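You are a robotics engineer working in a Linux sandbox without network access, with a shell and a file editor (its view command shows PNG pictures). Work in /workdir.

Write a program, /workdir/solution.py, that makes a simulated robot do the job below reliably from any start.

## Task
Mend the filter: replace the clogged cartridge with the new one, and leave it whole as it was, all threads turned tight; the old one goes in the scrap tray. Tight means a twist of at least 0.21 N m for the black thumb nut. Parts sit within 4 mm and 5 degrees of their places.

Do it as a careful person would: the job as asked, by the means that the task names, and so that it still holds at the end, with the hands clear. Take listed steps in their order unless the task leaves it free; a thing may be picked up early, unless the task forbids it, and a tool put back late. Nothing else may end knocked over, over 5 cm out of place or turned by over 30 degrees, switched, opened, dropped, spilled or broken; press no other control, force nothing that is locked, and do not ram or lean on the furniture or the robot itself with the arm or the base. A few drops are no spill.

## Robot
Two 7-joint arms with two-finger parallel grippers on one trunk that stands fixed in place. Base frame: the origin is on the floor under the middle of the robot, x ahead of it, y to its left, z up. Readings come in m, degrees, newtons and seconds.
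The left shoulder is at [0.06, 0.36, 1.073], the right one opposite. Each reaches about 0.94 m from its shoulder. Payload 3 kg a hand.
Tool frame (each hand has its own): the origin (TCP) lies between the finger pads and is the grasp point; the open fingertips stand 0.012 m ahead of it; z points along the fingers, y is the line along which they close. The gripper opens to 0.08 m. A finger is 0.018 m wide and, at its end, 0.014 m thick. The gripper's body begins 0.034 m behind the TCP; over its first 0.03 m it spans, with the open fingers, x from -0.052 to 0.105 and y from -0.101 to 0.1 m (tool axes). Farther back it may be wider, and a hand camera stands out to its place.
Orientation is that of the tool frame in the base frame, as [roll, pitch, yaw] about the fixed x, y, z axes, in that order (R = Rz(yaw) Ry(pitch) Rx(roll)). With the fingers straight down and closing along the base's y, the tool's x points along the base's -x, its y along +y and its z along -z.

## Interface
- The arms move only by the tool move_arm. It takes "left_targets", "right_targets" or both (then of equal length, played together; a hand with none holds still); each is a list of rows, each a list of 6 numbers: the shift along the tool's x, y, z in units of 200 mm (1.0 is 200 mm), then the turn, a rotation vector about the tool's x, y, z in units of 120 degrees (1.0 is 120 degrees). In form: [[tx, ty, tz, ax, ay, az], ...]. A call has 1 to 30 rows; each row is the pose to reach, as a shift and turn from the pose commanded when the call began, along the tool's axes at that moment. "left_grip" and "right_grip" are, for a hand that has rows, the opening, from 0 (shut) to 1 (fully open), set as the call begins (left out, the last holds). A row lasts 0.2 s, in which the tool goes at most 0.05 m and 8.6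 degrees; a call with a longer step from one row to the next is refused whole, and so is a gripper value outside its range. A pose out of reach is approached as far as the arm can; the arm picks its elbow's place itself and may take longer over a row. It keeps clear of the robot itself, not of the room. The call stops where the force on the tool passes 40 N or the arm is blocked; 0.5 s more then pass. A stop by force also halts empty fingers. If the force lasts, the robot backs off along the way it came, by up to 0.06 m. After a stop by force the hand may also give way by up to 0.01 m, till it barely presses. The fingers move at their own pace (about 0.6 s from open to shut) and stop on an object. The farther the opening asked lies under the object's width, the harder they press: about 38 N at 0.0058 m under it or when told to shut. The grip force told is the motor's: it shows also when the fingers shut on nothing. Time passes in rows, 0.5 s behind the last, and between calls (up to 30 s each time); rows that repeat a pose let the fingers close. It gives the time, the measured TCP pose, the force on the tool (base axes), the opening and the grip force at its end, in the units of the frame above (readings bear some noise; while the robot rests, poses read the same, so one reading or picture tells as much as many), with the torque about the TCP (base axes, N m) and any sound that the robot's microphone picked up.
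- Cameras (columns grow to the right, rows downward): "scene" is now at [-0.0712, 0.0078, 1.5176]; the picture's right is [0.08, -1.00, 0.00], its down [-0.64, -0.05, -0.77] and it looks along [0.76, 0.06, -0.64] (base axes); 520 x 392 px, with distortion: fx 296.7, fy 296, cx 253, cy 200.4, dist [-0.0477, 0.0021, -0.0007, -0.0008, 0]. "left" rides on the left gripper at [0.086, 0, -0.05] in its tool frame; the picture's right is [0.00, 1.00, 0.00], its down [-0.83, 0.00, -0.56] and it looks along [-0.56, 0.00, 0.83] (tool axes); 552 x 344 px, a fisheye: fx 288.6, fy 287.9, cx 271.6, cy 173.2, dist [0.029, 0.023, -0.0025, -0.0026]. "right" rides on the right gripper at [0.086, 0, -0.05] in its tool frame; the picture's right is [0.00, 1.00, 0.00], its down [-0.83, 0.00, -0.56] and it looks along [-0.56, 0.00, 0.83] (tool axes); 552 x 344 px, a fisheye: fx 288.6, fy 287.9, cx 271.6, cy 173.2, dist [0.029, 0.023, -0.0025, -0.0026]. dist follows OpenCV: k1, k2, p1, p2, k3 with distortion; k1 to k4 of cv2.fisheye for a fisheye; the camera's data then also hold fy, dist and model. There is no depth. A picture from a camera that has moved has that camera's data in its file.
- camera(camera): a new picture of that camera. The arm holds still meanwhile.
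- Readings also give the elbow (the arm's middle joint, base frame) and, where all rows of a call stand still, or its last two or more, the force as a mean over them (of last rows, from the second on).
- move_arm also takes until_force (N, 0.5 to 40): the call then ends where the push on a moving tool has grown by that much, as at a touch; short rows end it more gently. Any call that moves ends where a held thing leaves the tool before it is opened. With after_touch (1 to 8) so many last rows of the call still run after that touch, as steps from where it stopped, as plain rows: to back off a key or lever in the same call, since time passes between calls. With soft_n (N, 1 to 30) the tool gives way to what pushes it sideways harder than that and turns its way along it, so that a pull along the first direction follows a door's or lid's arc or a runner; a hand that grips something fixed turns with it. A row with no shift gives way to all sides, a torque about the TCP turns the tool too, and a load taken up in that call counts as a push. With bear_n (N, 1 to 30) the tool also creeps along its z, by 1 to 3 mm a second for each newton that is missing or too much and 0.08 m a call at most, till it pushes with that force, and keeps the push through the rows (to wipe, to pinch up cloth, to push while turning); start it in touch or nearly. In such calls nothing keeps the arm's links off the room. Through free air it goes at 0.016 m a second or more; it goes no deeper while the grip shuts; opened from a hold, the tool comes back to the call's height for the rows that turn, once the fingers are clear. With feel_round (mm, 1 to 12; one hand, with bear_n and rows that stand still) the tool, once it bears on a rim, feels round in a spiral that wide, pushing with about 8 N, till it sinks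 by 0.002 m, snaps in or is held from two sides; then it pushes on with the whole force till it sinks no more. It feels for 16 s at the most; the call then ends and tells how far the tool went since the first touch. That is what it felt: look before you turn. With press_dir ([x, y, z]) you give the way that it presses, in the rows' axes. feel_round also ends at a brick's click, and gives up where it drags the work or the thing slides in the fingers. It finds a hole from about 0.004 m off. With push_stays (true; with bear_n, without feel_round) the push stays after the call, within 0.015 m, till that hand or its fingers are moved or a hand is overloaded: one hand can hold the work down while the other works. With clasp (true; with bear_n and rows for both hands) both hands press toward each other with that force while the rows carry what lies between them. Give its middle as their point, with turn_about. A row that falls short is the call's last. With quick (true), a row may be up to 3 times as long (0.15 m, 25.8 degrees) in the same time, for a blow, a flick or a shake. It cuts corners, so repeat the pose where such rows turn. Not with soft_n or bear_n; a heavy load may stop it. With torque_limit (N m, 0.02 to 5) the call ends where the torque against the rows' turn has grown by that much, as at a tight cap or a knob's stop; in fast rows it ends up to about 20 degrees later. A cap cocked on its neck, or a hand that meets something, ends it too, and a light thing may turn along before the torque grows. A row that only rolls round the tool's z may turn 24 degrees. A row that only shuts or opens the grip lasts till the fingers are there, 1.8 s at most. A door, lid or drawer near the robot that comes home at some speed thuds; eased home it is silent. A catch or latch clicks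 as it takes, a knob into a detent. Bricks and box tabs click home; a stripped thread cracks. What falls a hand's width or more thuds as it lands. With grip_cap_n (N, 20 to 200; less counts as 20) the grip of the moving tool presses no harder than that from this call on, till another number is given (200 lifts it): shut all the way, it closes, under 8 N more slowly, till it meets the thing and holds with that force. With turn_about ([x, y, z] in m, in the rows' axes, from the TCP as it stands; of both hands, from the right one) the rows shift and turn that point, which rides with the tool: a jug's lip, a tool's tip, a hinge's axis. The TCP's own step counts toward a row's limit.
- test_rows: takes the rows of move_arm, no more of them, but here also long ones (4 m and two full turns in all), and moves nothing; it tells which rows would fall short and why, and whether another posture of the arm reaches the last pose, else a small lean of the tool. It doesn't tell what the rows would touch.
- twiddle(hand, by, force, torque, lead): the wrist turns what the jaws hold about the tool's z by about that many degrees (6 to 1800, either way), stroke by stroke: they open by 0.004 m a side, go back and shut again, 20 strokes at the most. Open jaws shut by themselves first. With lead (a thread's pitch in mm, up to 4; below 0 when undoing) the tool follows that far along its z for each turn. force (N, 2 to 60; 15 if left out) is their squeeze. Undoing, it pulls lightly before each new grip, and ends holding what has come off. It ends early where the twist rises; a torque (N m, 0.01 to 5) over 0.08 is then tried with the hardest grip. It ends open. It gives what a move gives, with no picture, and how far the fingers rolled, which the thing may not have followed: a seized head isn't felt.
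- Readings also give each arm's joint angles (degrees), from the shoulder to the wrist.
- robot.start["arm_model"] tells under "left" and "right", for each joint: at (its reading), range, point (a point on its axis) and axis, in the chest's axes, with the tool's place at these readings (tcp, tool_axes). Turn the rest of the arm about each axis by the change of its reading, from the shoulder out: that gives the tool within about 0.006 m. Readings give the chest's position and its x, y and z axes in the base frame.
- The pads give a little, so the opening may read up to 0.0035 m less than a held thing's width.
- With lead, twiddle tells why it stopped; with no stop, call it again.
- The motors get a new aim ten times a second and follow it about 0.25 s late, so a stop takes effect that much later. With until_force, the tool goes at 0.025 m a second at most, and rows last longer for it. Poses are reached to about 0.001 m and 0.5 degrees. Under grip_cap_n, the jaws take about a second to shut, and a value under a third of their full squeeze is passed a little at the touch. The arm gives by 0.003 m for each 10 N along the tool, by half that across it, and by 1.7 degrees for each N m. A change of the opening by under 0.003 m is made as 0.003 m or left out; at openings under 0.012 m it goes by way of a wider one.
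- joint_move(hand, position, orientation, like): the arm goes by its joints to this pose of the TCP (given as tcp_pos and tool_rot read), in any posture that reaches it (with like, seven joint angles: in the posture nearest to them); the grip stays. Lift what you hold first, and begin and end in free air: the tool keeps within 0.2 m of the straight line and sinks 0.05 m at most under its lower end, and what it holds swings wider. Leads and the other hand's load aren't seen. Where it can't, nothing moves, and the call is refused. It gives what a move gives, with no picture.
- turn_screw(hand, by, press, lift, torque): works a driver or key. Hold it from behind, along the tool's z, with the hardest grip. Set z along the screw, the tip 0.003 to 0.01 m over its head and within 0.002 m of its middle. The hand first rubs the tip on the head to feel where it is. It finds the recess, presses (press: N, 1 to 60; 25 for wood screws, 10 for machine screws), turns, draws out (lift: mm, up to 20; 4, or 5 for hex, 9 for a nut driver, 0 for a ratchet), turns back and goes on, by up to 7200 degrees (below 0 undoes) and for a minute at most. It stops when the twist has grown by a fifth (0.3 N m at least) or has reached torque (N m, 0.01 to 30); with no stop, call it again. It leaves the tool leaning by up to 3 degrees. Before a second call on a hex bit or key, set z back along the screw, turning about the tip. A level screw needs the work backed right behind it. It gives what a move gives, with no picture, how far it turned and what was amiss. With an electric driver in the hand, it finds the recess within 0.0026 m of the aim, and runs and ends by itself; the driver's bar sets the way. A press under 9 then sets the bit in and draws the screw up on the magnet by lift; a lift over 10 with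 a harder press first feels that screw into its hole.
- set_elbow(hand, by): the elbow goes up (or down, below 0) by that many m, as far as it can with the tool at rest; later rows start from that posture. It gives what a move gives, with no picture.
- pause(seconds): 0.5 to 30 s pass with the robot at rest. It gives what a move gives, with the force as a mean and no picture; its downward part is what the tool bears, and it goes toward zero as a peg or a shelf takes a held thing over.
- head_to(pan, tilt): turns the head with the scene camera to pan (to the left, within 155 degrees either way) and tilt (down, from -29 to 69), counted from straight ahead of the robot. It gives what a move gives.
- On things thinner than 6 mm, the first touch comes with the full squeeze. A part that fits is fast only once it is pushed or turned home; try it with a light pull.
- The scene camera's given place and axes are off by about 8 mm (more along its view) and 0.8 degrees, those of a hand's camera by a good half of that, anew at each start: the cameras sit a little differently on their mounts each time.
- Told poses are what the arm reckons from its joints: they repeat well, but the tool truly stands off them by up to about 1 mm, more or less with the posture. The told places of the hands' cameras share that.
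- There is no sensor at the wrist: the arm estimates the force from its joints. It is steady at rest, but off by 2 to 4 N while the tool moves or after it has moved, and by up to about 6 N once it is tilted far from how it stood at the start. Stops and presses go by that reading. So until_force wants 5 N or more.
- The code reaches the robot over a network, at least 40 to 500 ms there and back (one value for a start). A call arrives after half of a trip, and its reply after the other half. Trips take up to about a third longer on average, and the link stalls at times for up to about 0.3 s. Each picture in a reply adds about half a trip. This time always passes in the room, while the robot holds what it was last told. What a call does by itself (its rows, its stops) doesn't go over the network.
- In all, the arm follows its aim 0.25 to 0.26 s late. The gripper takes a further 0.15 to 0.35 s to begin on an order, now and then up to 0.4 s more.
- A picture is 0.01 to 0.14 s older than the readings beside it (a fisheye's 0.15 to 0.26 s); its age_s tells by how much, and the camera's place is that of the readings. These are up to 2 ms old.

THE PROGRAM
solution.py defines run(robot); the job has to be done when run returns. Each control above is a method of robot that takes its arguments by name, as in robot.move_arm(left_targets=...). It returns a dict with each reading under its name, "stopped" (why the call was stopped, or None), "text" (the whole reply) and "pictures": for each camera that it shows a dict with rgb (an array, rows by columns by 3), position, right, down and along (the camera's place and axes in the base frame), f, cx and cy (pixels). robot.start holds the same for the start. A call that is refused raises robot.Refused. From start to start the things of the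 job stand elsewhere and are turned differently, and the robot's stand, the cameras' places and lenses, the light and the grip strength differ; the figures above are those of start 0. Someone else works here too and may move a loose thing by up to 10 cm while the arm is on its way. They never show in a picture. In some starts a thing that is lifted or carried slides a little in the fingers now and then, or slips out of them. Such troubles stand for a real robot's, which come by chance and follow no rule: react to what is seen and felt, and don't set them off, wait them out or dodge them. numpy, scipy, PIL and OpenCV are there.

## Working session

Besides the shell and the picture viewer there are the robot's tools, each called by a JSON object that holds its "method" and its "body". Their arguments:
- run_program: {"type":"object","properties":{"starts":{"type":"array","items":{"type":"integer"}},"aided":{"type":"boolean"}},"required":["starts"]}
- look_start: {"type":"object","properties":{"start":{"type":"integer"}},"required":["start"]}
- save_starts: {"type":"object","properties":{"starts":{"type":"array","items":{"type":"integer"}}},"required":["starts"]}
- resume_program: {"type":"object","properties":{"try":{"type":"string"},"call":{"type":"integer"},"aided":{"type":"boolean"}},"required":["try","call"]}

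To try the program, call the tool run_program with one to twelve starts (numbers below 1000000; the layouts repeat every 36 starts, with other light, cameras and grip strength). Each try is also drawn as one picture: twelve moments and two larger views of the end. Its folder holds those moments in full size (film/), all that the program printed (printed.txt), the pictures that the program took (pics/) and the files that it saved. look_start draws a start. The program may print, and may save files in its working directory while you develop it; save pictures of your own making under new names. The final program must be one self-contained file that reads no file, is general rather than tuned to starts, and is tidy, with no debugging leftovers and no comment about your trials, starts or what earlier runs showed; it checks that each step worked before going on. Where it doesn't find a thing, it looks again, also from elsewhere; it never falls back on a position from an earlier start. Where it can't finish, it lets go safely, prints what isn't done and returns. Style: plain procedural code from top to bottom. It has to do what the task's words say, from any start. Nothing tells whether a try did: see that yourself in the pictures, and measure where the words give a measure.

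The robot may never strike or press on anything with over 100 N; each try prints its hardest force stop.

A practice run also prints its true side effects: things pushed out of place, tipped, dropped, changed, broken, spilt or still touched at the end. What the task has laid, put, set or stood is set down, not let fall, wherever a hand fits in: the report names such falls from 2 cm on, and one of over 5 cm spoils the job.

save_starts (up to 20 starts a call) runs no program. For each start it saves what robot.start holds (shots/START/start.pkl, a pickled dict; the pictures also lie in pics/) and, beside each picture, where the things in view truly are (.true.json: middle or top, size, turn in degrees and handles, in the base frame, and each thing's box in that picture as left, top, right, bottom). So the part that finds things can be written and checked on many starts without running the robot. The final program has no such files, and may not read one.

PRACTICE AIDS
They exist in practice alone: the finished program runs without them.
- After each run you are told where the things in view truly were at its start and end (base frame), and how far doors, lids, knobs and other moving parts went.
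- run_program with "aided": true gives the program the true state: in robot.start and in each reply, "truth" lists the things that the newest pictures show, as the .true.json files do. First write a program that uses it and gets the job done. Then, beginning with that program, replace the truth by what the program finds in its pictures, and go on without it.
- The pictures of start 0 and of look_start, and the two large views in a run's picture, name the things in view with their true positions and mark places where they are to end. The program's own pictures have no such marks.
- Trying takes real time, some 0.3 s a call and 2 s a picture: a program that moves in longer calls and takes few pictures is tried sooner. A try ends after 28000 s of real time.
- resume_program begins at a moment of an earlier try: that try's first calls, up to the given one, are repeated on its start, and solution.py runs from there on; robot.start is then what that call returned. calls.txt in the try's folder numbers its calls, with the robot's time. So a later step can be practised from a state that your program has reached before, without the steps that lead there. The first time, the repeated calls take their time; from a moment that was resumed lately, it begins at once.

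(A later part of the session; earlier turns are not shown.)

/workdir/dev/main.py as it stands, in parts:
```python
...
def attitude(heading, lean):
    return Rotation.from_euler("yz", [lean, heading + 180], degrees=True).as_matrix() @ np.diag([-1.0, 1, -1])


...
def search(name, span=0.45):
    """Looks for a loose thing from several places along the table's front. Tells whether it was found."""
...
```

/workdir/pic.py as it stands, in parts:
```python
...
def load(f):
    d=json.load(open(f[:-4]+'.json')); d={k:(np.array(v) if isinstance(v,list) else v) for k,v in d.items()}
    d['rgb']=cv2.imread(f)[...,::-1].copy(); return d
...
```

View /workdir/m1.png

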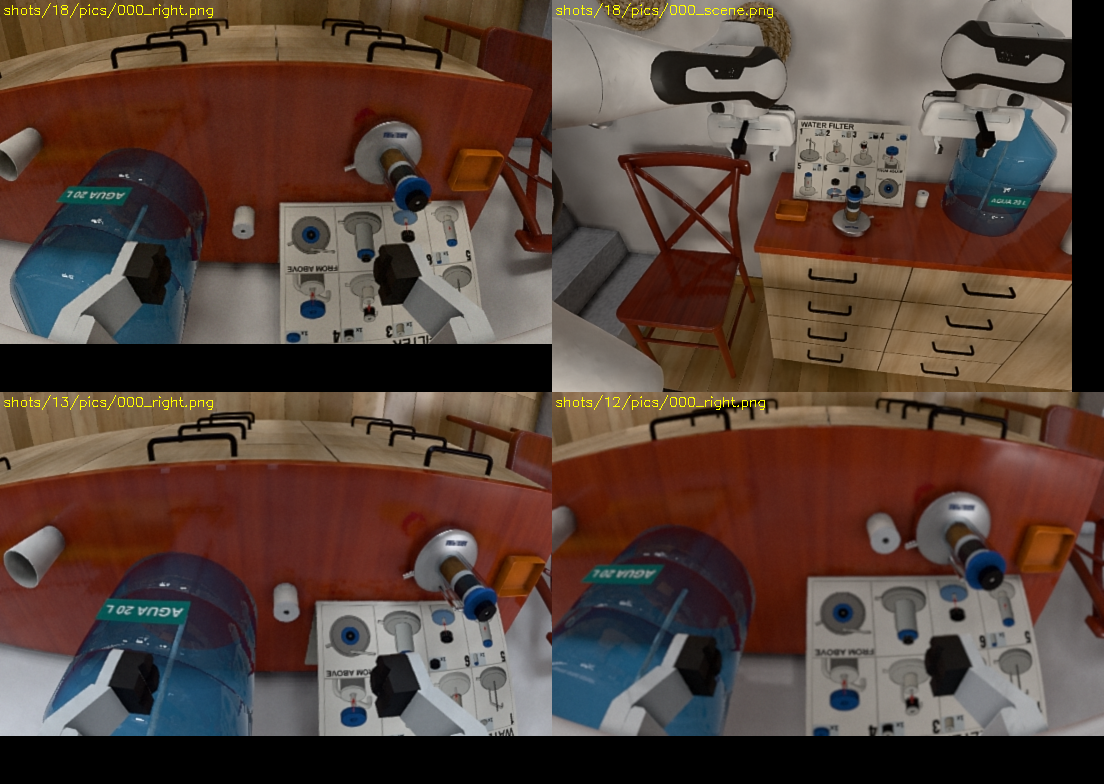

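```bash
cd /workdir; echo == 26; python3 lg.py 010_start26 f 106 125 | cut -c1-190; echo == 21; python3 lg.py 010_start21 n 106 145 | cut -c1-170; grep POST runs/010_start24/log.txt runs/010_start35/log.txt | cut -c25-200
```

```text
== 26
  #106 mv L rows=11 t=392 [0.7168 -0.0493 1.0418] h-19.7 l56.9 gap39.6 F [1,-3,-2] J [63,35,-32,106,15,-11,-172]
 > park
  = parking_place block [0.6115 0.1156 0.8900]
  > set_down [0.6115 0.1156 0.8900] False
   #107 mv L rows=7 t=394 [0.6124 0.1163 1.0425] h-30.0 l56.7 gap39.6 F [2,-4,1] J [28,8,-12,141,-27,-28,-162]
   #108 mv L rows=5 t=396 [0.6127 0.1165 1.0086] h-30.1 l57.2 gap39.6 F [0,-3,0] J [13,13,5,142,-17,-33,-173]  left hand out of reach,approached as far as the arm can: row 2 (row 2: joint 6 
   #109 mv L rows=5 uf=9 t=397 [0.6142 0.1167 0.9869] h-30.2 l56.0 gap39.6 F [1,-3,-2] J [-16,20,41,142,2,-33,-196]  left hand out of reach,approached as far as the arm can: row 2 (row 2: jo
   #110 mv L rows=1 t=398 [0.6133 0.1159 1.0066] h-30.2 l55.9 gap39.6 F [1,-2,-1] J [-16,16,39,143,-2,-30,-191]
  < set_down False
  = parking_place block [0.6115 0.1906 0.8900]
  > set_down [0.6115 0.1906 0.8900] False
   #111 mv L rows=5 t=400 [0.6143 0.1291 0.9893] h-28.2 l55.8 gap39.6 F [0,-3,0] J [-14,18,37,143,0,-33,-192]  left hand out of reach,approached as far as the arm can: row 2 (row 2: joint 6 
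   #112 mv L rows=5 uf=9 t=400 [0.6146 0.1312 0.9863] h-28.0 l55.3 gap39.6 F [1,-1,1] J [-14,18,36,143,1,-33,-193]  left hand out of reach,approached as far as the arm can: row 1 (row 1: joi
   #113 mv L rows=2 t=401 [0.6144 0.1303 1.0054] h-27.9 l55.3 gap39.6 F [1,-2,-2] J [-16,14,38,144,-1,-30,-190]
  < set_down False
  = parking_place block [0.6115 -0.0344 0.8900]
  > set_down [0.6115 -0.0344 0.8900] False
   #114 mv L rows=7 t=403 [0.6147 0.0919 0.9817] h-28.3 l55.4 gap39.6 F [1,0,-1] J [11,18,15,140,0,-33,-185]  left hand out of reach,approached as far as the arm can: row 3 (row 3: joint 6 a
   #115 mv L rows=6 uf=9 t=405 [0.6152 0.0774 0.9714] h-28.5 l54.7 gap39.6 F [0,-2,0] J [19,20,8,139,0,-33,-184]  left hand out of reach,approached as far as the arm can: row 2 (row 2: joint
   #116 mv L rows=2 t=406 [0.6153 0.0771 0.9906] h-28.5 l54.6 gap39.6 F [2,-3,-2] J [19,16,8,139,0,-30,-183]
  < set_down False
 ! park Stuck('the block cannot be set down')
! carry Stuck('the block cannot be set down')
> give_up
 > park
  = parking_place block [0.6415 0.1456 0.8900]
  > set_down [0.6415 0.1456 0.8900] False
   #117 mv L rows=5 t=411 [0.6153 0.0782 1.1309] h-28.6 l54.7 gap39.6 F [1,-1,1] J [-66,7,84,127,-75,-5,-117]
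   #118 mv L rows=4 t=412 [0.5145 0.0770 1.1310] h-28.2 l54.7 gap39.6 F [1,-3,0] J [-97,27,125,141,-97,14,-100]
   #119 mv L rows=3 t=414 [0.5419 0.1457 1.1300] h-14.4 l57.1 gap39.6 F [1,-1,1] J [-104,31,127,143,-104,24,-90]
   #120 mv L rows=4 t=416 [0.6420 0.1466 1.1302] h-14.4 l57.1 gap39.6 F [2,-1,-1] J [-83,2,95,123,-99,-1,-84]
   #121 mv L rows=8 t=419 [0.6409 0.1466 0.8940] h-14.2 l56.8 gap39.6 F [2,-2,0] J [-46,46,64,127,-150,36,-63]
   #122 mv L rows=1 uf=9 t=420 [0.6416 0.1453 0.8778] h-14.4 l56.9 gap39.6 F [1,-1,2] J [-44,48,62,126,-152,37,-62]
   #123 mv L rows=1 grip=0.787 t=422 [0.6417 0.1451 0.8768] h-14.4 l56.9 gap62.6 F [2,0,0] J [-44,48,62,126,-152,37,-62]
   #124 mv L rows=3 t=423 [0.6409 0.1457 0.9217] h-14.4 l56.9 gap62.6 F [2,-2,0] J [-48,42,67,127,-146,33,-64]
  < set_down True
 < park True
#125 mv L rows=10 t=426 [0.6416 0.1464 1.1096] h-14.3 l56.9 gap62.6 F [2,-1,-1] J [-70,10,85,124,-108,6,-81]
END t=426
== 21
  #106 cam left   = fit block [0.7159 -0.0489 0.9660] r20.94 err(-0.1 1.1)
  = fit base [0.7161 -0.0489 0.8675] r65.53 err(0.1 1.1)
  #107 mv L rows=1 grip=0.000 t=386 [0.7171 -0.0493 0.9532] h-20.2 l57.2 gap39.7 F [0,-2,-1]
 < take True
 > lift
  #108 mv L rows=11 t=388 [0.7164 -0.0500 1.0074] h-20.2 l56.9 gap7.2 F [0,-4,-2] STOP:r8 the held thing left the tooleasured one
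 ! lift Slipped()
 > recover
  #109 mv L rows=1 grip=0.787 t=389 [0.7168 -0.0489 1.0083] h-20.1 l57.0 gap63.2 F [2,-2,-1]
  #110 mv L rows=3 t=390 [0.7157 -0.0489 1.0533] h-20.1 l56.9 gap63.2 F [0,-2,-1]
 > take block left
  #111 mv L rows=1 grip=0.787 t=391 [0.7159 -0.0487 1.0530] h-20.0 l56.9 gap63.2 F [0,-2,-2]
  #112 mv L rows=1 t=392 [0.7174 -0.0489 1.0336] h-20.0 l57.0 gap63.2 F [1,-2,-1]
  #114 cam left   = spot base [0.7156 -0.0487 0.8675]  err(0.6 1.3)
  #115 mv L rows=1 t=394 [0.7153 -0.0490 1.0340] h-20.0 l57.0 gap63.2 F [2,-2,0]
  #116 mv L rows=3 uf=14 t=398 [0.7161 -0.0495 0.9540] h-20.1 l56.9 gap63.2 F [0,-3,-1]
  #117 mv L rows=1 t=399 [0.7150 -0.0485 0.9542] h-20.0 l57.5 gap63.2 F [0,-3,-1]
  #118 mv L rows=1 t=399 [0.7160 -0.0484 0.9538] h-20.1 l56.9 gap63.2 F [0,-3,-2]
  #120 cam left   = fit block [0.7153 -0.0486 0.9660] r20.95 err(-0.7 0.4)
  = fit base [0.7153 -0.0493 0.8675] r65.50 err(0.3 0.7)
  #121 mv L rows=1 grip=0.000 t=402 [0.7154 -0.0490 0.9535] h-19.6 l57.0 gap40.0 F [0,-3,0]
 < take True
 > lift
  #122 mv L rows=11 t=405 [0.7159 -0.0484 1.0417] h-19.7 l57.0 gap40.0 F [1,-1,-1]
 > park
  = parking_place block [0.6106 0.1013 0.8900]
  > set_down [0.6106 0.1013 0.8900] False
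   #123 mv L rows=7 t=408 [0.6107 0.1008 1.0418] h-37.3 l57.1 gap39.7 F [1,-2,-2]
   #124 mv L rows=5 t=410 [0.6116 0.1012 0.9686] h-37.4 l56.3 gap39.7 F [0,-2,0]  left hand out of reach,approached as far as the arm can: row 3 (row 3: joint 6,7 at its 
   #125 mv L rows=4 uf=9 t=410 [0.6118 0.1015 0.9622] h-37.4 l56.0 gap39.7 F [1,-3,-2]  left hand out of reach,approached as far as the arm can: row 1 (row 1: joint 6,7 a
   #126 mv L rows=2 t=411 [0.6123 0.1017 0.9812] h-37.5 l56.0 gap39.7 F [0,-1,-1]
  < set_down False
  = parking_place block [0.6106 0.2063 0.8900]
  > set_down [0.6106 0.2063 0.8900] False
   #127 mv L rows=5 t=413 [0.6120 0.1159 0.9707] h-34.8 l55.8 gap39.7 F [0,-2,0]  left hand out of reach,approached as far as the arm can: row 2 (row 2: joint 6,7 at its 
   #128 mv L rows=5 uf=9 t=414 [0.6134 0.1204 0.9674] h-34.3 l55.3 gap39.7 F [0,-2,-1]  left hand out of reach,approached as far as the arm can: row 1 (row 1: joint 6,7 a
   #129 mv L rows=2 t=415 [0.6133 0.1207 0.9871] h-34.3 l55.0 gap39.7 F [0,-2,-1]
  < set_down False
  = parking_place block [0.6106 -0.0337 0.8900]
  > set_down [0.6106 -0.0337 0.8900] False
   #130 mv L rows=7 t=416 [0.6137 0.0962 0.9742] h-32.5 l55.3 gap39.7 F [1,-2,-1]  left hand out of reach,approached as far as the arm can: row 2 (row 2: joint 6 at its e
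   #131 mv L rows=6 uf=9 t=417 [0.6138 0.0929 0.9713] h-32.1 l55.2 gap39.7 F [1,-1,0]  left hand out of reach,approached as far as the arm can: row 1 (row 1: joint 6 at i
   #132 mv L rows=2 t=418 [0.6141 0.0927 0.9914] h-32.1 l54.9 gap39.7 F [1,-2,-2]
  < set_down False
 ! park Stuck('the block cannot be set down')
! carry Stuck('the block cannot be set down')
> give_up
 > park
  = parking_place block [0.6256 0.1613 0.8900]
  > set_down [0.6256 0.1613 0.8900] False
   #133 mv L rows=4 t=421 [0.6138 0.0934 1.1110] h-32.0 l55.0 gap39.7 F [1,-1,-1]
   #134 mv L rows=4 t=422 [0.5144 0.0905 1.1118] h-32.5 l55.0 gap39.7 F [0,-1,-1]
   #135 mv L rows=3 t=424 [0.5254 0.1598 1.1115] h-19.1 l57.0 gap39.7 F [1,-2,-1]
   #136 mv L rows=4 t=425 [0.6249 0.1603 1.1113] h-19.2 l57.0 gap39.7 F [-1,-1,0]
   #137 mv L rows=8 t=428 [0.6260 0.1612 1.0035] h-19.6 l56.3 gap39.7 F [1,-1,0]  left hand out of reach,approached as far as the arm can: row 5 (row 5: joint 3,6 at its 
   #138 mv L rows=5 uf=9 t=428 [0.6265 0.1606 0.9979] h-19.5 l55.8 gap39.7 F [0,-1,0]  left hand out of reach,approached as far as the arm can: row 1 (row 1: joint 3,6 at
   #139 mv L rows=2 t=429 [0.6269 0.1610 1.0176] h-19.5 l55.7 gap39.7 F [0,-1,0]
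  < set_down False
  ! parking_place Stuck('there is no free place for the block')
 ! park Stuck('there is no free place for the block')
 #140 mv L rows=6 uf=8 t=431 [0.6272 0.1604 0.9896] h-19.6 l55.3 gap39.7 F [0,-2,0]  left hand out of reach,approached as far as the arm can: row 2 (row 2: joint 3,6 at i
 #141 mv L rows=1 grip=0.787 t=433 [0.6273 0.1603 0.9897] h-19.6 l55.3 gap62.6 F [0,-2,0]  heard: thud
 #142 mv L rows=3 t=434 [0.6270 0.1598 1.0343] h-19.5 l55.2 gap62.6 F [0,-2,-1]
#143 mv L rows=4 t=435 [0.6270 0.1604 1.1101] h-19.6 l55.0 gap62.6 F [1,-2,0]
END t=435
:POST 1 0 [0.25, -0.22, 0.11] h51.8 [('black thumb nut', -112.0), ('water filter base', -90.0)]
:POST 1 1 [-0.34, -0.29, 0.31] h50.9 [('black thumb nut', -112.0), ('water filter base', -90.0)]
:POST 1 2 [-0.49, -0.47, 0.25] h49.7 [('black thumb nut', -113.0), ('water filter base', -90.0)]
:POST 1 3 [-0.25, -0.31, 0.29] h49.0 [('black thumb nut', -114.0), ('water filter base', -91.0)]
:POST 1 4 [-0.41, -0.49, 0.23] h47.8 [('black thumb nut', -115.0), ('water filter base', -91.0)]
:POST 1 5 [-0.18, -0.13, 0.27] h46.9 [('black thumb nut', -116.0), ('water filter base', -91.0)]
:POST 1 6 [0.28, -0.12, 0.1] h45.8 [('black thumb nut', -117.0), ('water filter base', -91.0)]
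:POST 1 0 [0.33, 0.5, 0.31] h49.4 [('black thumb nut', -54.0), ('water filter base', -90.0)]
:POST 1 1 [0.32, 0.19, 0.14] h48.5 [('black thumb nut', -55.0), ('water filter base', -90.0)]
:POST 1 2 [-0.47, -0.15, 0.23] h47.3 [('black thumb nut', -56.0), ('water filter base', -90.0)]
:POST 1 3 [0.25, 0.5, 0.31] h46.4 [('black thumb nut', -56.0), ('water filter base', -90.0)]
:POST 1 4 [0.13, 0.22, 0.15] h45.5 [('black thumb nut', -57.0), ('water filter base', -90.0)]
:POST 1 5 [0.45, 0.55, 0.37] h44.6 [('black thumb nut', -58.0), ('water filter base', -91.0)]
:POST 1 6 [0.43, 0.36, 0.28] h43.3 [('black thumb nut', -59.0), ('water filter base', -91.0)]
```

```bash
cd /workdir; cat > dev/kin.py <<'E'
import sys; sys.path.insert(0,'dev'); sys.path.insert(0,'.')
import pickle,re,glob,numpy as np
from scipy.spatial.transform import Rotation as R
from main import attitude
st=pickle.load(open('shots/0/start.pkl','rb')); AM=st['arm_model']; CH=np.array(st['chest position'])
LIM=np.array(AM['left']['range'])
def rot(a,t):
    K=np.array([[0,-a[2],a[1]],[a[2],0,-a[0]],[-a[1],a[0],0]]); return np.eye(3)+np.sin(t)*K+(1-np.cos(t))*K@K
def fk(h,q):
    m=AM[h]; Rm=np.eye(3); t=np.zeros(3); P=[];A=[]
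    for i in range(7):
        a=np.array(m['axis'][i]); a/=np.linalg.norm(a); p=np.array(m['point'][i])
        P.append(Rm@p+t+CH); A.append(Rm@a)
        r=rot(a,np.radians(q[i]-m['at'][i])); t=Rm@(p-r@p)+t; Rm=Rm@r
    return Rm@np.array(m['tcp'])+t+CH, Rm@np.array(m['tool_axes']).T, np.array(P),np.array(A)
def err(h,q,p,M):
    x,Rm,P,A=fk(h,q); J=np.vstack([np.cross(A,x-P).T,A.T])
    return np.r_[p-x,R.from_matrix(M@Rm.T).as_rotvec()],J
def step(h,q,p,M,k=0,q0=None,W=np.ones(7),it=4,lam=1e-4):
    q=np.array(q,float)
    for i in range(it):
        e,J=err(h,q,p,M); Jw=J*W; Ji=W[:,None]*(Jw.T@np.linalg.inv(Jw@Jw.T+lam*np.eye(6)))
        d=Ji@e
        if k and i==0: d+=(np.eye(7)-np.linalg.pinv(J)@J)@(k*np.radians(q0-q))
        q=np.clip(q+np.degrees(d),LIM[:,0],LIM[:,1])
    return q
def cart(h,q,p0,a0,p1,a1,n,**k):
    out=[]
    for t in np.arange(1,n+1)/n:
        s=t*t*(3-2*t); q=step(h,q,p0+s*(p1-p0),attitude(*(a0+s*(a1-a0))),**k); out.append(q)
    return out
def nearest(h,like,p,M):
    q=np.array(like,float)
    for i in range(60): q=step(h,q,p,M,k=0.3 if i<50 else 0,q0=np.array(like,float),it=1,lam=1e-2 if i<10 else 1e-4)
    return q
def moves(run):
    last={}
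    for l in open(f'runs/{run}/log.txt'):
        m=re.match(r' *#(\d+) (\w+) ([LR]) (.*?) t=\d+ \[(.*?)\] h(\S+) l(\S+) .* J (\[.*?\])(.*)',l)
        if not m: continue
        h={'L':'left','R':'right'}[m[3]]; cur=(np.array(m[5].split(),float),np.array([float(m[6]),float(m[7])]),np.array(eval(m[8]),float))
        r=re.search(r'rows=(\d+)',m[4])
        if h in last and m[2]=='mv' and int(r[1])>2 and not m[9].strip() and abs(cur[1][0]-last[h][1][0])<150: yield h,last[h],cur,int(r[1]),m[1]
        last[h]=cur
if __name__=='__main__':
    np.set_printoptions(precision=1,suppress=True,linewidth=200)
    D=[d for r in ('010_start24','010_start35','010_start13','010_start0') for d in moves(r)][::3]
    print(len(D))
    mid=LIM.mean(1)
    for name,kw in (('minnorm',{}),('mid.01',dict(k=.01,q0=mid)),('mid.03',dict(k=.03,q0=mid)),('home.02',dict(k=.02,q0=np.array([10,-10,5,115,0,75,15.]))),('w',dict(W=np.array([.5,.5,.5,.5,1,1,1]))),('w2',dict(W=np.array([1,1,1,1,.5,.5,.5])))):
        E=[np.abs(cart(h,a[2],a[0],a[1],b[0],b[1],2*n,**kw)[-1]-b[2]).max() for h,a,b,n,c in D]
        print(name,np.percentile(E,[25,50,75,90,100]))
E
python3 dev/kin.py
```

```text
96
minnorm [  0.6   0.8   1.4  11.7 181.7]
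mid.01 [  1.2   3.7   7.6  10.8 181.8]
mid.03 [  2.6   6.9  13.8  24.6 182.1]
home.02 [  1.7   5.2  11.4  21.7 182.4]
w [  0.9   3.6   9.7  19.4 130.4]
w2 [  1.    5.1  13.1  32.2 187.1]
```

```bash
cd /workdir; cat > t.py <<'E'
import sys; sys.path.insert(0,'dev')
from kin import *
from main import direction
np.set_printoptions(precision=0,suppress=True,linewidth=200)
S=np.array([.06,.36,1.073])
def bearing(p): return np.degrees(np.arctan2(p[1]-S[1],p[0]-S[0]))
for hp,hh,like in (([.5,.36,1.11],25,[-60,25,80,145,-100,35,-90]),([.52,.36,1.09],25,[-70,30,90,145,-100,45,-90]),([.52,.36,1.11],15,[-90,35,100,145,-100,45,-90]),([.52,.40,1.08],25,[-45,20,60,145,-100,45,-90]),([.52,.36,1.11],30,[0,-25,0,150,-80,30,-90])):
    hp=np.array(hp); q0=nearest('left',like,hp,attitude(hh,57)); x,M,P,A=fk('left',q0)
    print('home',hp*1000,hh,q0,'elbow',P[3]*1000)
    for al in (0,20,45):
        q=q0;p=hp;a=np.array([hh,57.]); Q=[]
        for tgt in ([.716,-.05,1.034],[.716,-.05,.915],[.716,-.05,1.06],[.62,.1,1.06],[.62,.1,.87],[.62,.1,1.03],[.766,-.05,1.034],[.766,-.05,.915],[.766,-.05,1.12],[.75,.315,1.06],[.75,.315,.89],[.75,.315,1.0],hp):
            tgt=np.array(tgt); b=np.array([bearing(tgt)+al if tgt is not hp and tgt[1]!=hp[1] else hh,57.]); o=cart('left',q,p,a,tgt,b,12); Q+=o; q,p,a=o[-1],tgt,b
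        Q=np.array(Q); print('  al',al,'min',Q.min(0),'max',Q.max(0),'end',q,'rod',Q[23])
E
python3 t.py
```

```text
home [ 500.  360. 1110.] 25 [-116.   61.  129.  160. -105.   68.  -86.] elbow [   6.  615. 1270.]
  al 0 min [-129.   31.   62.   82. -155.   23. -127.] max [-16.  73. 138. 159. -99.  67. -75.] end [-129.   50.  138.  159. -100.   53.  -83.] rod [ -22.   70.   65.   94. -135.   28. -100.]
  al 20 min [-130.   16.   58.   85. -142.   32. -104.] max [-10.  65. 138. 159. -99.  67. -59.] end [-130.   49.  138.  159.  -99.   52.  -83.] rod [ -15.   61.   61.   97. -131.   46.  -80.]
  al 45 min [-114.  -40.   26.   76. -118.    1.  -92.] max [  2.  62. 129. 161. -67.  71. -48.] end [-32. -40.  26. 161. -67.   2. -92.] rod [  -1.   57.   54.   91. -116.   67.  -68.]
home [ 520.  360. 1090.] 25 [-113.   57.  124.  158. -109.   65.  -83.] elbow [  28.  607. 1284.]
  al 0 min [-124.   32.   63.   82. -155.   23. -127.] max [-17.  73. 132. 157. -99.  65. -74.] end [-124.   45.  132.  157. -105.   52.  -79.] rod [ -22.   70.   66.   94. -135.   28. -100.]
  al 20 min [-126.   19.   59.   85. -142.   34. -104.] max [ -11.   66.  133.  157. -104.   65.  -60.] end [-126.   44.  133.  157. -104.   51.  -78.] rod [ -15.   62.   61.   97. -132.   47.  -80.]
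  al 45 min [-112.  -38.   39.   76. -119.   -4.  -89.] max [  1.  63. 124. 157. -82.  71. -48.] end [-48. -38.  39. 155. -82.  -4. -74.] rod [  -2.   58.   55.   92. -117.   68.  -68.]
home [ 520.  360. 1110.] 15 [-120.   58.  125.  157. -108.   52.  -93.] elbow [  -2.  605. 1281.]
  al 0 min [-134.   26.   60.   81. -155.   20. -127.] max [-15.  71. 134. 157. -97.  52. -74.] end [-134.   44.  134.  156. -104.   37.  -88.] rod [ -21.   68.   64.   93. -135.   27.  -98.]
  al 20 min [-135.    8.   57.   85. -142.   19. -104.] max [ -10.   64.  135.  157. -104.   52.  -57.] end [-135.   44.  135.  156. -104.   36.  -88.] rod [ -14.   60.   59.   97. -130.   45.  -79.]
  al 45 min [-118.  -30.   29.   76. -126.   -8.  -91.] max [  2.  62. 125. 157. -93.  70. -41.] end [ -39.  -30.   29.  145. -126.   -8.  -41.] rod [  -1.   56.   53.   91. -115.   66.  -67.]
home [ 520.  400. 1080.] 25 [ -34.  -27.   22.  151. -109.    4.  -56.] elbow [  13.  291. 1389.]
  al 0 min [ -47.  -30.   16.   75. -163.   -2. -131.] max [  7.  55.  55. 151. -68.  27. -39.] end [ -47.  -30.   34.  149. -117.   -2.  -44.] rod [  -4.   52.   40.   88. -136.   13.  -74.]
  al 20 min [ -44.  -29.   23.   83. -139.   -1. -102.] max [ -0.  55.  51. 151. -93.  41. -44.] end [ -44.  -29.   32.  149. -115.   -1.  -47.] rod [  -2.   49.   42.   95. -123.   35.  -70.]
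  al 45 min [ -50.  -29.   24.   76. -115.   -1.  -89.] max [  6.  59.  60. 151. -87.  67. -45.] end [ -45.  -29.   32.  149. -115.   -1.  -47.] rod [   4.   52.   45.   91. -110.   62.  -66.]
home [ 520.  360. 1110.] 30 [  1. -30.   1. 155. -84.  26. -78.] elbow [ -28.  360. 1388.]
  al 0 min [ -29.  -32.   -4.   72. -164.   -8. -136.] max [ 22.  53.  47. 156. -59.  25. -28.] end [-21. -32.  19. 156. -76.  16. -81.] rod [   5.   47.   28.   85. -140.    8.  -60.]
  al 20 min [  -4.  -30.    1.   81. -139.   16. -104.] max [ 19.  48.  22. 155. -76.  32. -31.] end [ -3. -30.   4. 155. -83.  24. -78.] rod [  18.   41.   16.   92. -117.   23.  -61.]
  al 45 min [  -5.  -30.    2.   76. -106.   23.  -89.] max [ 23.  51.  25. 155. -78.  54. -40.] end [ -5. -30.   5. 155. -83.  23. -78.] rod [ 23.  43.  18.  90. -95.  48. -63.]
```

```bash
cd /workdir; ls; ls dev; wc -l dev/*.py; sed -n 1,330p dev/main.py
```

```text
dev
flt.sh
lg.py
m1.png
m2.png
mk.sh
mont.py
pic.py
pics
runs
shots
solution.py
start0
summ.py
t.py
cam.py
exp2.py
kin.py
lib0.py
lib1.py
logger.py
main.py
plantest.py
replay.py
vis.py
   27 dev/cam.py
  154 dev/exp2.py
   52 dev/kin.py
   31 dev/lib0.py
   61 dev/lib1.py
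  132 dev/logger.py
  906 dev/main.py
   39 dev/plantest.py
   33 dev/replay.py
  127 dev/vis.py
 1562 total
"""Mends the water filter: strips the rod, bins the clogged cartridge and builds the filter up with the new one.

Parts are carried with the fingers leaning forward, which puts the hand's camera straight over their bore.
Only the thumb nut is turned with the fingers straight down. A part's place is the middle of its top face.
"""
import cv2
import numpy as np
from scipy.optimize import least_squares
from scipy.spatial.transform import Rotation

TABLE = 0.85
ROD_TIP = TABLE + 0.149
THREAD_START = TABLE + 0.142
PITCH = 1.25
TIGHT = 0.32
LEAN = 57.0
LEAFLET_SLOPE = 0.25
CELL = 0.004
UP = np.array([0.0, 0.0, 1.0])
AROUND = np.array([[np.cos(a), np.sin(a), 0.0] for a in np.radians(np.arange(0, 360, 4))])
SIDE = {"left": -1, "right": 1}
OTHER = {"left": "right", "right": "left"}

# band: how far the top's colour reaches down the side; seat: the bottom's height over the table on the rod;
# sunk and short: how far the grasp point lies under the top and before the axis; lean: the fingers' angle from
# the vertical; side: the side of the filter on which the part is laid by (1 is right).
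FIELDS = ("tint", "radius", "height", "band", "seat", "sunk", "short", "lean", "side")
THINGS = {name: dict(zip(FIELDS, row)) for name, row in {
    "clogged cartridge": ("white", 0.0205, 0.052, 0.004, 0.024, 0.011, 0.0, LEAN, -1),
    "new cartridge": ("white", 0.0205, 0.052, 0.052, 0.024, 0.011, 0.0, LEAN, 1),
    "carbon block": ("white", 0.0205, 0.04, 0.004, 0.076, 0.012, 0.0, LEAN, -1),
    "sealing disc": ("blue", 0.0205, 0.012, 0.012, 0.116, -0.005, 0.002, 50.0, -1),
    "housing": ("blue", 0.0285, 0.11, 0.004, 0.024, 0.017, 0.003, LEAN, 1),
    "thumb nut": ("black", 0.016, 0.018, 0.018, 0.134, 0.0, 0.002, 50.0, 1),
    "base": ("white", 0.0654, 0.0175, 0.0),
    "tray": ("orange", 0.068, 0.026, 0.026),
}.items()}

# Boxes in the tool frame (x, y, z from and to): palm, box under the palm, camera, wrist.
HAND_BOXES = [(-0.032, 0.032, -0.102, 0.102, -0.105, -0.036), (-0.052, -0.032, -0.03, 0.03, -0.091, -0.046),
              (0.032, 0.111, -0.02, 0.02, -0.089, -0.055), (-0.055, 0.055, -0.055, 0.055, -0.27, -0.12)]
HAND = np.concatenate([np.mgrid[x0:x1:4j, y0:y1:12j, z0:z1:5j].reshape(3, -1).T
                       for x0, x1, y0, y1, z0, z1 in HAND_BOXES])

state = {}


class Stuck(Exception):
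    """The job cannot go on."""


class Slipped(Exception):
    """The carried part has left the fingers."""


def direction(degrees):
    return np.array([np.cos(np.radians(degrees)), np.sin(np.radians(degrees)), 0.0])


def level(point, z):
    return np.array([point[0], point[1], z])


def apart(a, b):
    return np.linalg.norm((np.asarray(a) - b)[..., :2], axis=-1)


# ---------------------------------------------------------------- pictures

def mounted(picture, mount):
    """The picture with its camera's place corrected by a shift and a turn in the camera's own axes."""
    axes = np.array([picture["right"], picture["down"], picture["along"]]).T
    return dict(picture, eye=picture["position"] + axes @ mount[:3],
                axes=axes @ Rotation.from_rotvec(mount[3:]).as_matrix())


def developed(picture, camera):
    """The picture freed of its colour cast, with the camera's best known place."""
    rgb = picture["rgb"].astype(np.float32)
    high, low = rgb.max(2), rgb.min(2)
    greys = rgb[(low > 0.7 * high) & (low > 60) & (high < 250)]
    cast = np.median(greys / greys.mean(1, keepdims=True), axis=0) if len(greys) > 500 else np.ones(3)
    return dict(mounted(picture, state["mount"][camera]), image=(rgb / cast).astype(np.float32), camera=camera)


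def project(view, points):
    x, y, z = np.moveaxis((points - view["eye"]) @ view["axes"], -1, 0)
    k = view["dist"]
    if view["model"] == "fisheye":
        r = np.hypot(x, y) + 1e-9
        t = np.arctan2(r, z)
        scale = t * (1 + k[0] * t**2 + k[1] * t**4 + k[2] * t**6 + k[3] * t**8) / r
        u, v = x * scale, y * scale
    else:
        x, y = x / np.maximum(z, 1e-3), y / np.maximum(z, 1e-3)
        r2 = np.minimum(x * x + y * y, 4)
        scale = 1 + k[0] * r2 + k[1] * r2**2 + k[4] * r2**3
        u = x * scale + 2 * k[2] * x * y + k[3] * (r2 + 2 * x * x)
        v = y * scale + 2 * k[3] * x * y + k[2] * (r2 + 2 * y * y)
    return np.stack([view["cx"] + view["f"] * u, view["cy"] + view["fy"] * v], -1)


def sample(view, points):
    pixels = np.clip(project(view, points), -10, 5000).astype(np.float32)
    return cv2.remap(view["image"], pixels, None, cv2.INTER_LINEAR, borderValue=(np.nan,) * 3)


def tinted(colours, tint):
    r, g, b = np.moveaxis(colours, -1, 0)
    high, low = colours.max(-1), colours.min(-1)
    if tint == "blue":
        return (b > 1.6 * r) & (b > 1.3 * g) & (b > 45)
    if tint == "white":
        return (low > 0.72 * high) & (low > 55)
    if tint == "black":
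        return (high < 75) & (high - low < 20)
    hue = (g - b) / np.maximum(r - b, 1)
    if tint == "orange":
        return (hue > 0.36) & (hue < 0.58) & (b < 0.45 * r) & (r > 60)
    return (hue > -0.03) & (hue < 0.48) & (g < 0.75 * r) & (r > 50)


def grid(centre, z, half, cell):
    steps = cell * np.arange(-round(half / cell), round(half / cell) + 1)
    x, y = np.meshgrid(centre[0] + steps, centre[1] + steps, indexing="ij")
    return np.stack([x, y, np.full_like(x, z)], -1)


def ring(values, inner, outer, cell):
    """The mean of the values over a ring round each cell."""
    count = int(outer / cell) + 1
    distance = cell * np.hypot(*np.mgrid[-count:count + 1, -count:count + 1])
    kernel = ((distance >= inner) & (distance <= outer)).astype(np.float32)
    return cv2.filter2D(np.nan_to_num(values.astype(np.float32)), -1, kernel / kernel.sum())


def peak(score, points):
    index = np.unravel_index(score.argmax(), score.shape)
    return points[index], score[index]


def trace(view, name, top, radius, span):
    """The points of a round thing's outline that lie within the span of where it is expected."""
    thing = THINGS[name]
    rim = top + radius * AROUND
    rim[((view["eye"] - rim) * AROUND).sum(1) > 0, 2] -= thing["band"]
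    step = 0.5 * np.linalg.norm(top - view["eye"]) / view["f"]
    offsets = step * np.arange(-int(span / step) - 8, int(span / step) + 9)
    colours = sample(view, rim[:, None] + offsets[:, None] * AROUND[:, None])
    own = tinted(colours, thing["tint"])
    change = np.nan_to_num(np.linalg.norm(colours[:, 7:-3] - colours[:, 3:-7], axis=2))
    change *= own[:, :-10] * np.where(own[:, 10:], 0.4, 1.0)
    index = np.clip(change.argmax(1), 1, change.shape[1] - 2)
    before, at, after = (change[np.arange(len(rim)), index + k] for k in (-1, 0, 1))
    good = (np.minimum(before, after) > 0.6 * at) & (np.maximum(before, after) <= at) & (at > 8)
    shift = offsets[index + 5] + 0.5 * step * (before - after) / np.minimum(before - 2 * at + after, -1e-6)
    return (rim + shift[:, None] * AROUND)[good]


def misfit(circle, points, radius):
    return np.append(apart(points, np.append(circle[:2], 0)) - circle[2], 0.3 * (circle[2] - radius))


def fit(view, name, top, span=0.006):
    """The thing's place and apparent radius by its outline, or (None, None) if the outline doesn't bear them out."""
    pixel = np.linalg.norm(top - view["eye"]) / view["f"]
    radius = THINGS[name]["radius"] / pixel
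    circle = np.append(top[:2] / pixel, radius)
    for width in (span, span / 2, 0.001):
        points = trace(view, name, level(circle * pixel, top[2]), circle[2] * pixel, width) / pixel
        if len(points) < 12:
            return None, None
        for scale in (2.0, 0.5):
            circle = least_squares(misfit, circle, loss="cauchy", f_scale=scale, args=(points, radius)).x
    borne = np.sum(np.abs(misfit(circle, points, radius)) < 1) / len(AROUND)
    if borne < 0.25 or abs(circle[2] - radius) > 1.5 + 0.06 * radius:
        return None, None
    return level(circle * pixel, top[2]), circle[2] * pixel


def likeness(view, name, points, cell):
    """How much the picture looks like the thing's top at each of the points."""
    radius = THINGS[name]["radius"]
    colours = sample(view, points)
    own, wood = tinted(colours, THINGS[name]["tint"]), tinted(colours, "wood")
    if name == "tray":
        return ring(own, 0.02, 0.048, cell) * (1 - ring(own, 0.07, 0.09, cell))
    if name == "base":
        return ring(own, 0.04, 0.06, cell) * ring(wood, 0.072, 0.09, cell)
    inside = ring(own, 0.008, radius - 0.002, cell)
    if name == "housing":
        return inside * (1 - ring(own, radius + 0.003, radius + 0.01, cell))
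    score = inside * ring(wood | tinted(colours, "orange"), radius + 0.003, radius + 0.011, cell)
    if THINGS[name]["tint"] == "white":
        bore = ring(colours[..., 1], 0, 0.003, cell) / (ring(colours[..., 1], 0.008, 0.016, cell) + 1)
        score *= np.clip(3 * (1 - bore), 0, 1)
    return score


def spot(view, name, span):
    """Where the thing stands on the table within the span round its last place, or None."""
    near, thing, cell = state["place"][name], THINGS[name], 0.002
    points = grid(near, TABLE + thing["height"], span + 0.09, cell)
    score = likeness(view, name, points, cell) * (apart(points, near) < span)
    score *= (inland(points) > 0) & (room(points) > 0)
    if name == "tray":
        top, value = peak(score, points)
        if value < 0.55:
            return None
        blob = tinted(sample(view, points), "orange") & (apart(points, top) < 0.08)
        return level(np.array(cv2.minAreaRect(1000 * points[blob][:, :2].astype(np.float32))[0]) / 1000, top[2])
    for other in state["place"].keys() - {name, "tray"} - set(state["stack"]):
        score *= apart(points, place(other)) > THINGS[other]["radius"] + 0.01
    for _ in range(3):
        top, value = peak(score, points)
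        seen = fit(view, name, top, 0.008)[0] if value > 0.3 else None
        if seen is not None:
            return seen
        score *= apart(points, top) > thing["radius"]
    return None


# ---------------------------------------------------------------- the table and what stands on it

def place(name):
    if name not in state["stack"]:
        return state["place"][name]
    return level(state["place"]["base"], TABLE + THINGS[name]["seat"] + THINGS[name]["height"])


def inland(points):
    """How far the points lie within the table's front and left edges."""
    depth, side = points @ direction(state["facing"]), points @ direction(state["facing"] + 90)
    return np.minimum(depth - state["front"], state["end"] - side)


def room(points):
    """How far the points lie from the tall things: the upright ones, and the white leaflet, which leans back."""
    feet = points - LEAFLET_SLOPE * np.clip(points[..., 2:] - TABLE, 0, 0.2) * direction(state["facing"])
    gaps = []
    for where, distances in zip((points, feet), state["room"]):
        cells = np.round((where - state["corner"])[..., :2] / CELL).astype(int).clip(0, len(distances) - 1)
        gaps.append(distances[cells[..., 0], cells[..., 1]])
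    return np.minimum(*gaps)


def edge(distances, bare):
    """The distance that best parts bare table from what lies beyond, and how well it does."""
    order = np.argsort(distances)
    surplus = np.cumsum(bare[order] - 0.55)
    return distances[order[surplus.argmax()]], (2 * surplus.max() - surplus[-1]) / len(order)


def chart(views):
    """Finds the table's edges, and maps as tall whatever hides its top in all views and is no known thing."""
    base = place("base")
    points = grid(base, TABLE, 0.6, CELL)
    colours = [sample(view, points) for view in views]
    votes = sum(ring(tinted(seen, "wood"), 0, 0.006, CELL) > 0.8 for seen in colours)
    counts = sum(np.isfinite(seen[..., 0]) for seen in colours)
    share = votes / np.maximum(counts, 1)
    fronts = []
    for facing in range(-70, 71):
        out, side = (base - points) @ direction(facing), (points - base) @ direction(facing + 90)
        strip = (out > 0.08) & (out < 0.28) & (np.abs(side) < 0.22)
        distance, sharpness = edge(out[strip], share[strip])
        fronts.append((sharpness - distance, facing, base @ direction(facing) - distance))
    _, state["facing"], state["front"] = max(fronts)
    depth, side = points @ direction(state["facing"]) - state["front"], points @ direction(state["facing"] + 90)
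    strip = (depth > 0.1) & (depth < 0.26) & ((points - base) @ direction(state["facing"] + 90) > 0.1)
    state["end"] = edge(side[strip], share[strip])[0]
    tall = (share < 0.15) & (inland(points) > 0.025)
    for name in state["place"]:
        tall &= apart(points, place(name)) > THINGS[name]["radius"] + 0.015
    tall = cv2.morphologyEx(tall.astype(np.uint8), cv2.MORPH_OPEN, np.ones((11, 11), np.uint8))
    white = sum(tinted(seen, "white") for seen in colours) / np.maximum(counts, 1)
    white = ring(white * tall, 0, 0.07, CELL) > 0.4 * ring(tall, 0, 0.07, CELL)
    state["corner"] = points[0, 0]
    state["room"] = [CELL * cv2.distanceTransform(1 - tall * kind, cv2.DIST_L2, 5) for kind in (~white, white)]


def clearance(points, skip=()):
    """The least distance from the points to anything on the table but the skipped things."""
    base, facing = place("base"), state["facing"]
    posts = [(place(name), THINGS[name]["radius"]) for name in state["place"].keys() - skip - {"base"}]
    posts.append((level(base, TABLE + 0.024), THINGS["base"]["radius"]))
    posts += [(level(base + 0.056 * direction(facing) + side * direction(facing + 90), TABLE + 0.082), 0.012)
              for side in (0, 0.025, 0.05, 0.075)]
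    if "rod" not in skip:
        posts.append((level(base, ROD_TIP), 0.005))
    return min(room(points).min(), *(np.maximum(apart(points, top) - radius, points[:, 2] - top[2]).min()
                                     for top, radius in posts))


def attitude(heading, lean):
    return Rotation.from_euler("yz", [lean, heading + 180], degrees=True).as_matrix() @ np.diag([-1.0, 1, -1])


def hand_points(tcp, heading, lean, opening):
    fingers = [[x, side * (opening / 2 + y), z] for side in (-1, 1) for x in (-0.009, 0.009)
               for y, z in ((0, 0.012), (0.014, 0.012), (0, -0.01), (0.02, -0.012), (0.032, -0.034))]
    return tcp + np.vstack([HAND, fingers]) @ attitude(heading, lean).T


def part_points(name, top):
    rim = top + THINGS[name]["radius"] * np.vstack([AROUND[::6], np.zeros(3), 0.5 * AROUND[::12]])
    return np.vstack([rim, rim - THINGS[name]["height"] * UP])


def opening_for(name):
    return min(0.08, 2 * THINGS[name]["radius"] + 0.022)


def grasp_point(name, top, heading):
    return top - THINGS[name]["sunk"] * UP - THINGS[name]["short"] * direction(heading)


def bearing(hand, point):
    x, y = (point - state["shoulder"][hand])[:2]
    return np.degrees(np.arctan2(y, x))


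def nearer_hand(point):
    return min(SIDE, key=lambda hand: apart(point, state["shoulder"][hand]))


def approach(hand, name, top, upright=False):
    """The heading and lean at which the hand best holds a part at this place, its clearance, and its points."""
    skip = {name} | ({"rod", *state["stack"]} if apart(top, place("base")) < 0.01 else set())
    skip |= {"tray"} if apart(top, place("tray")) < 0.04 else set()
```

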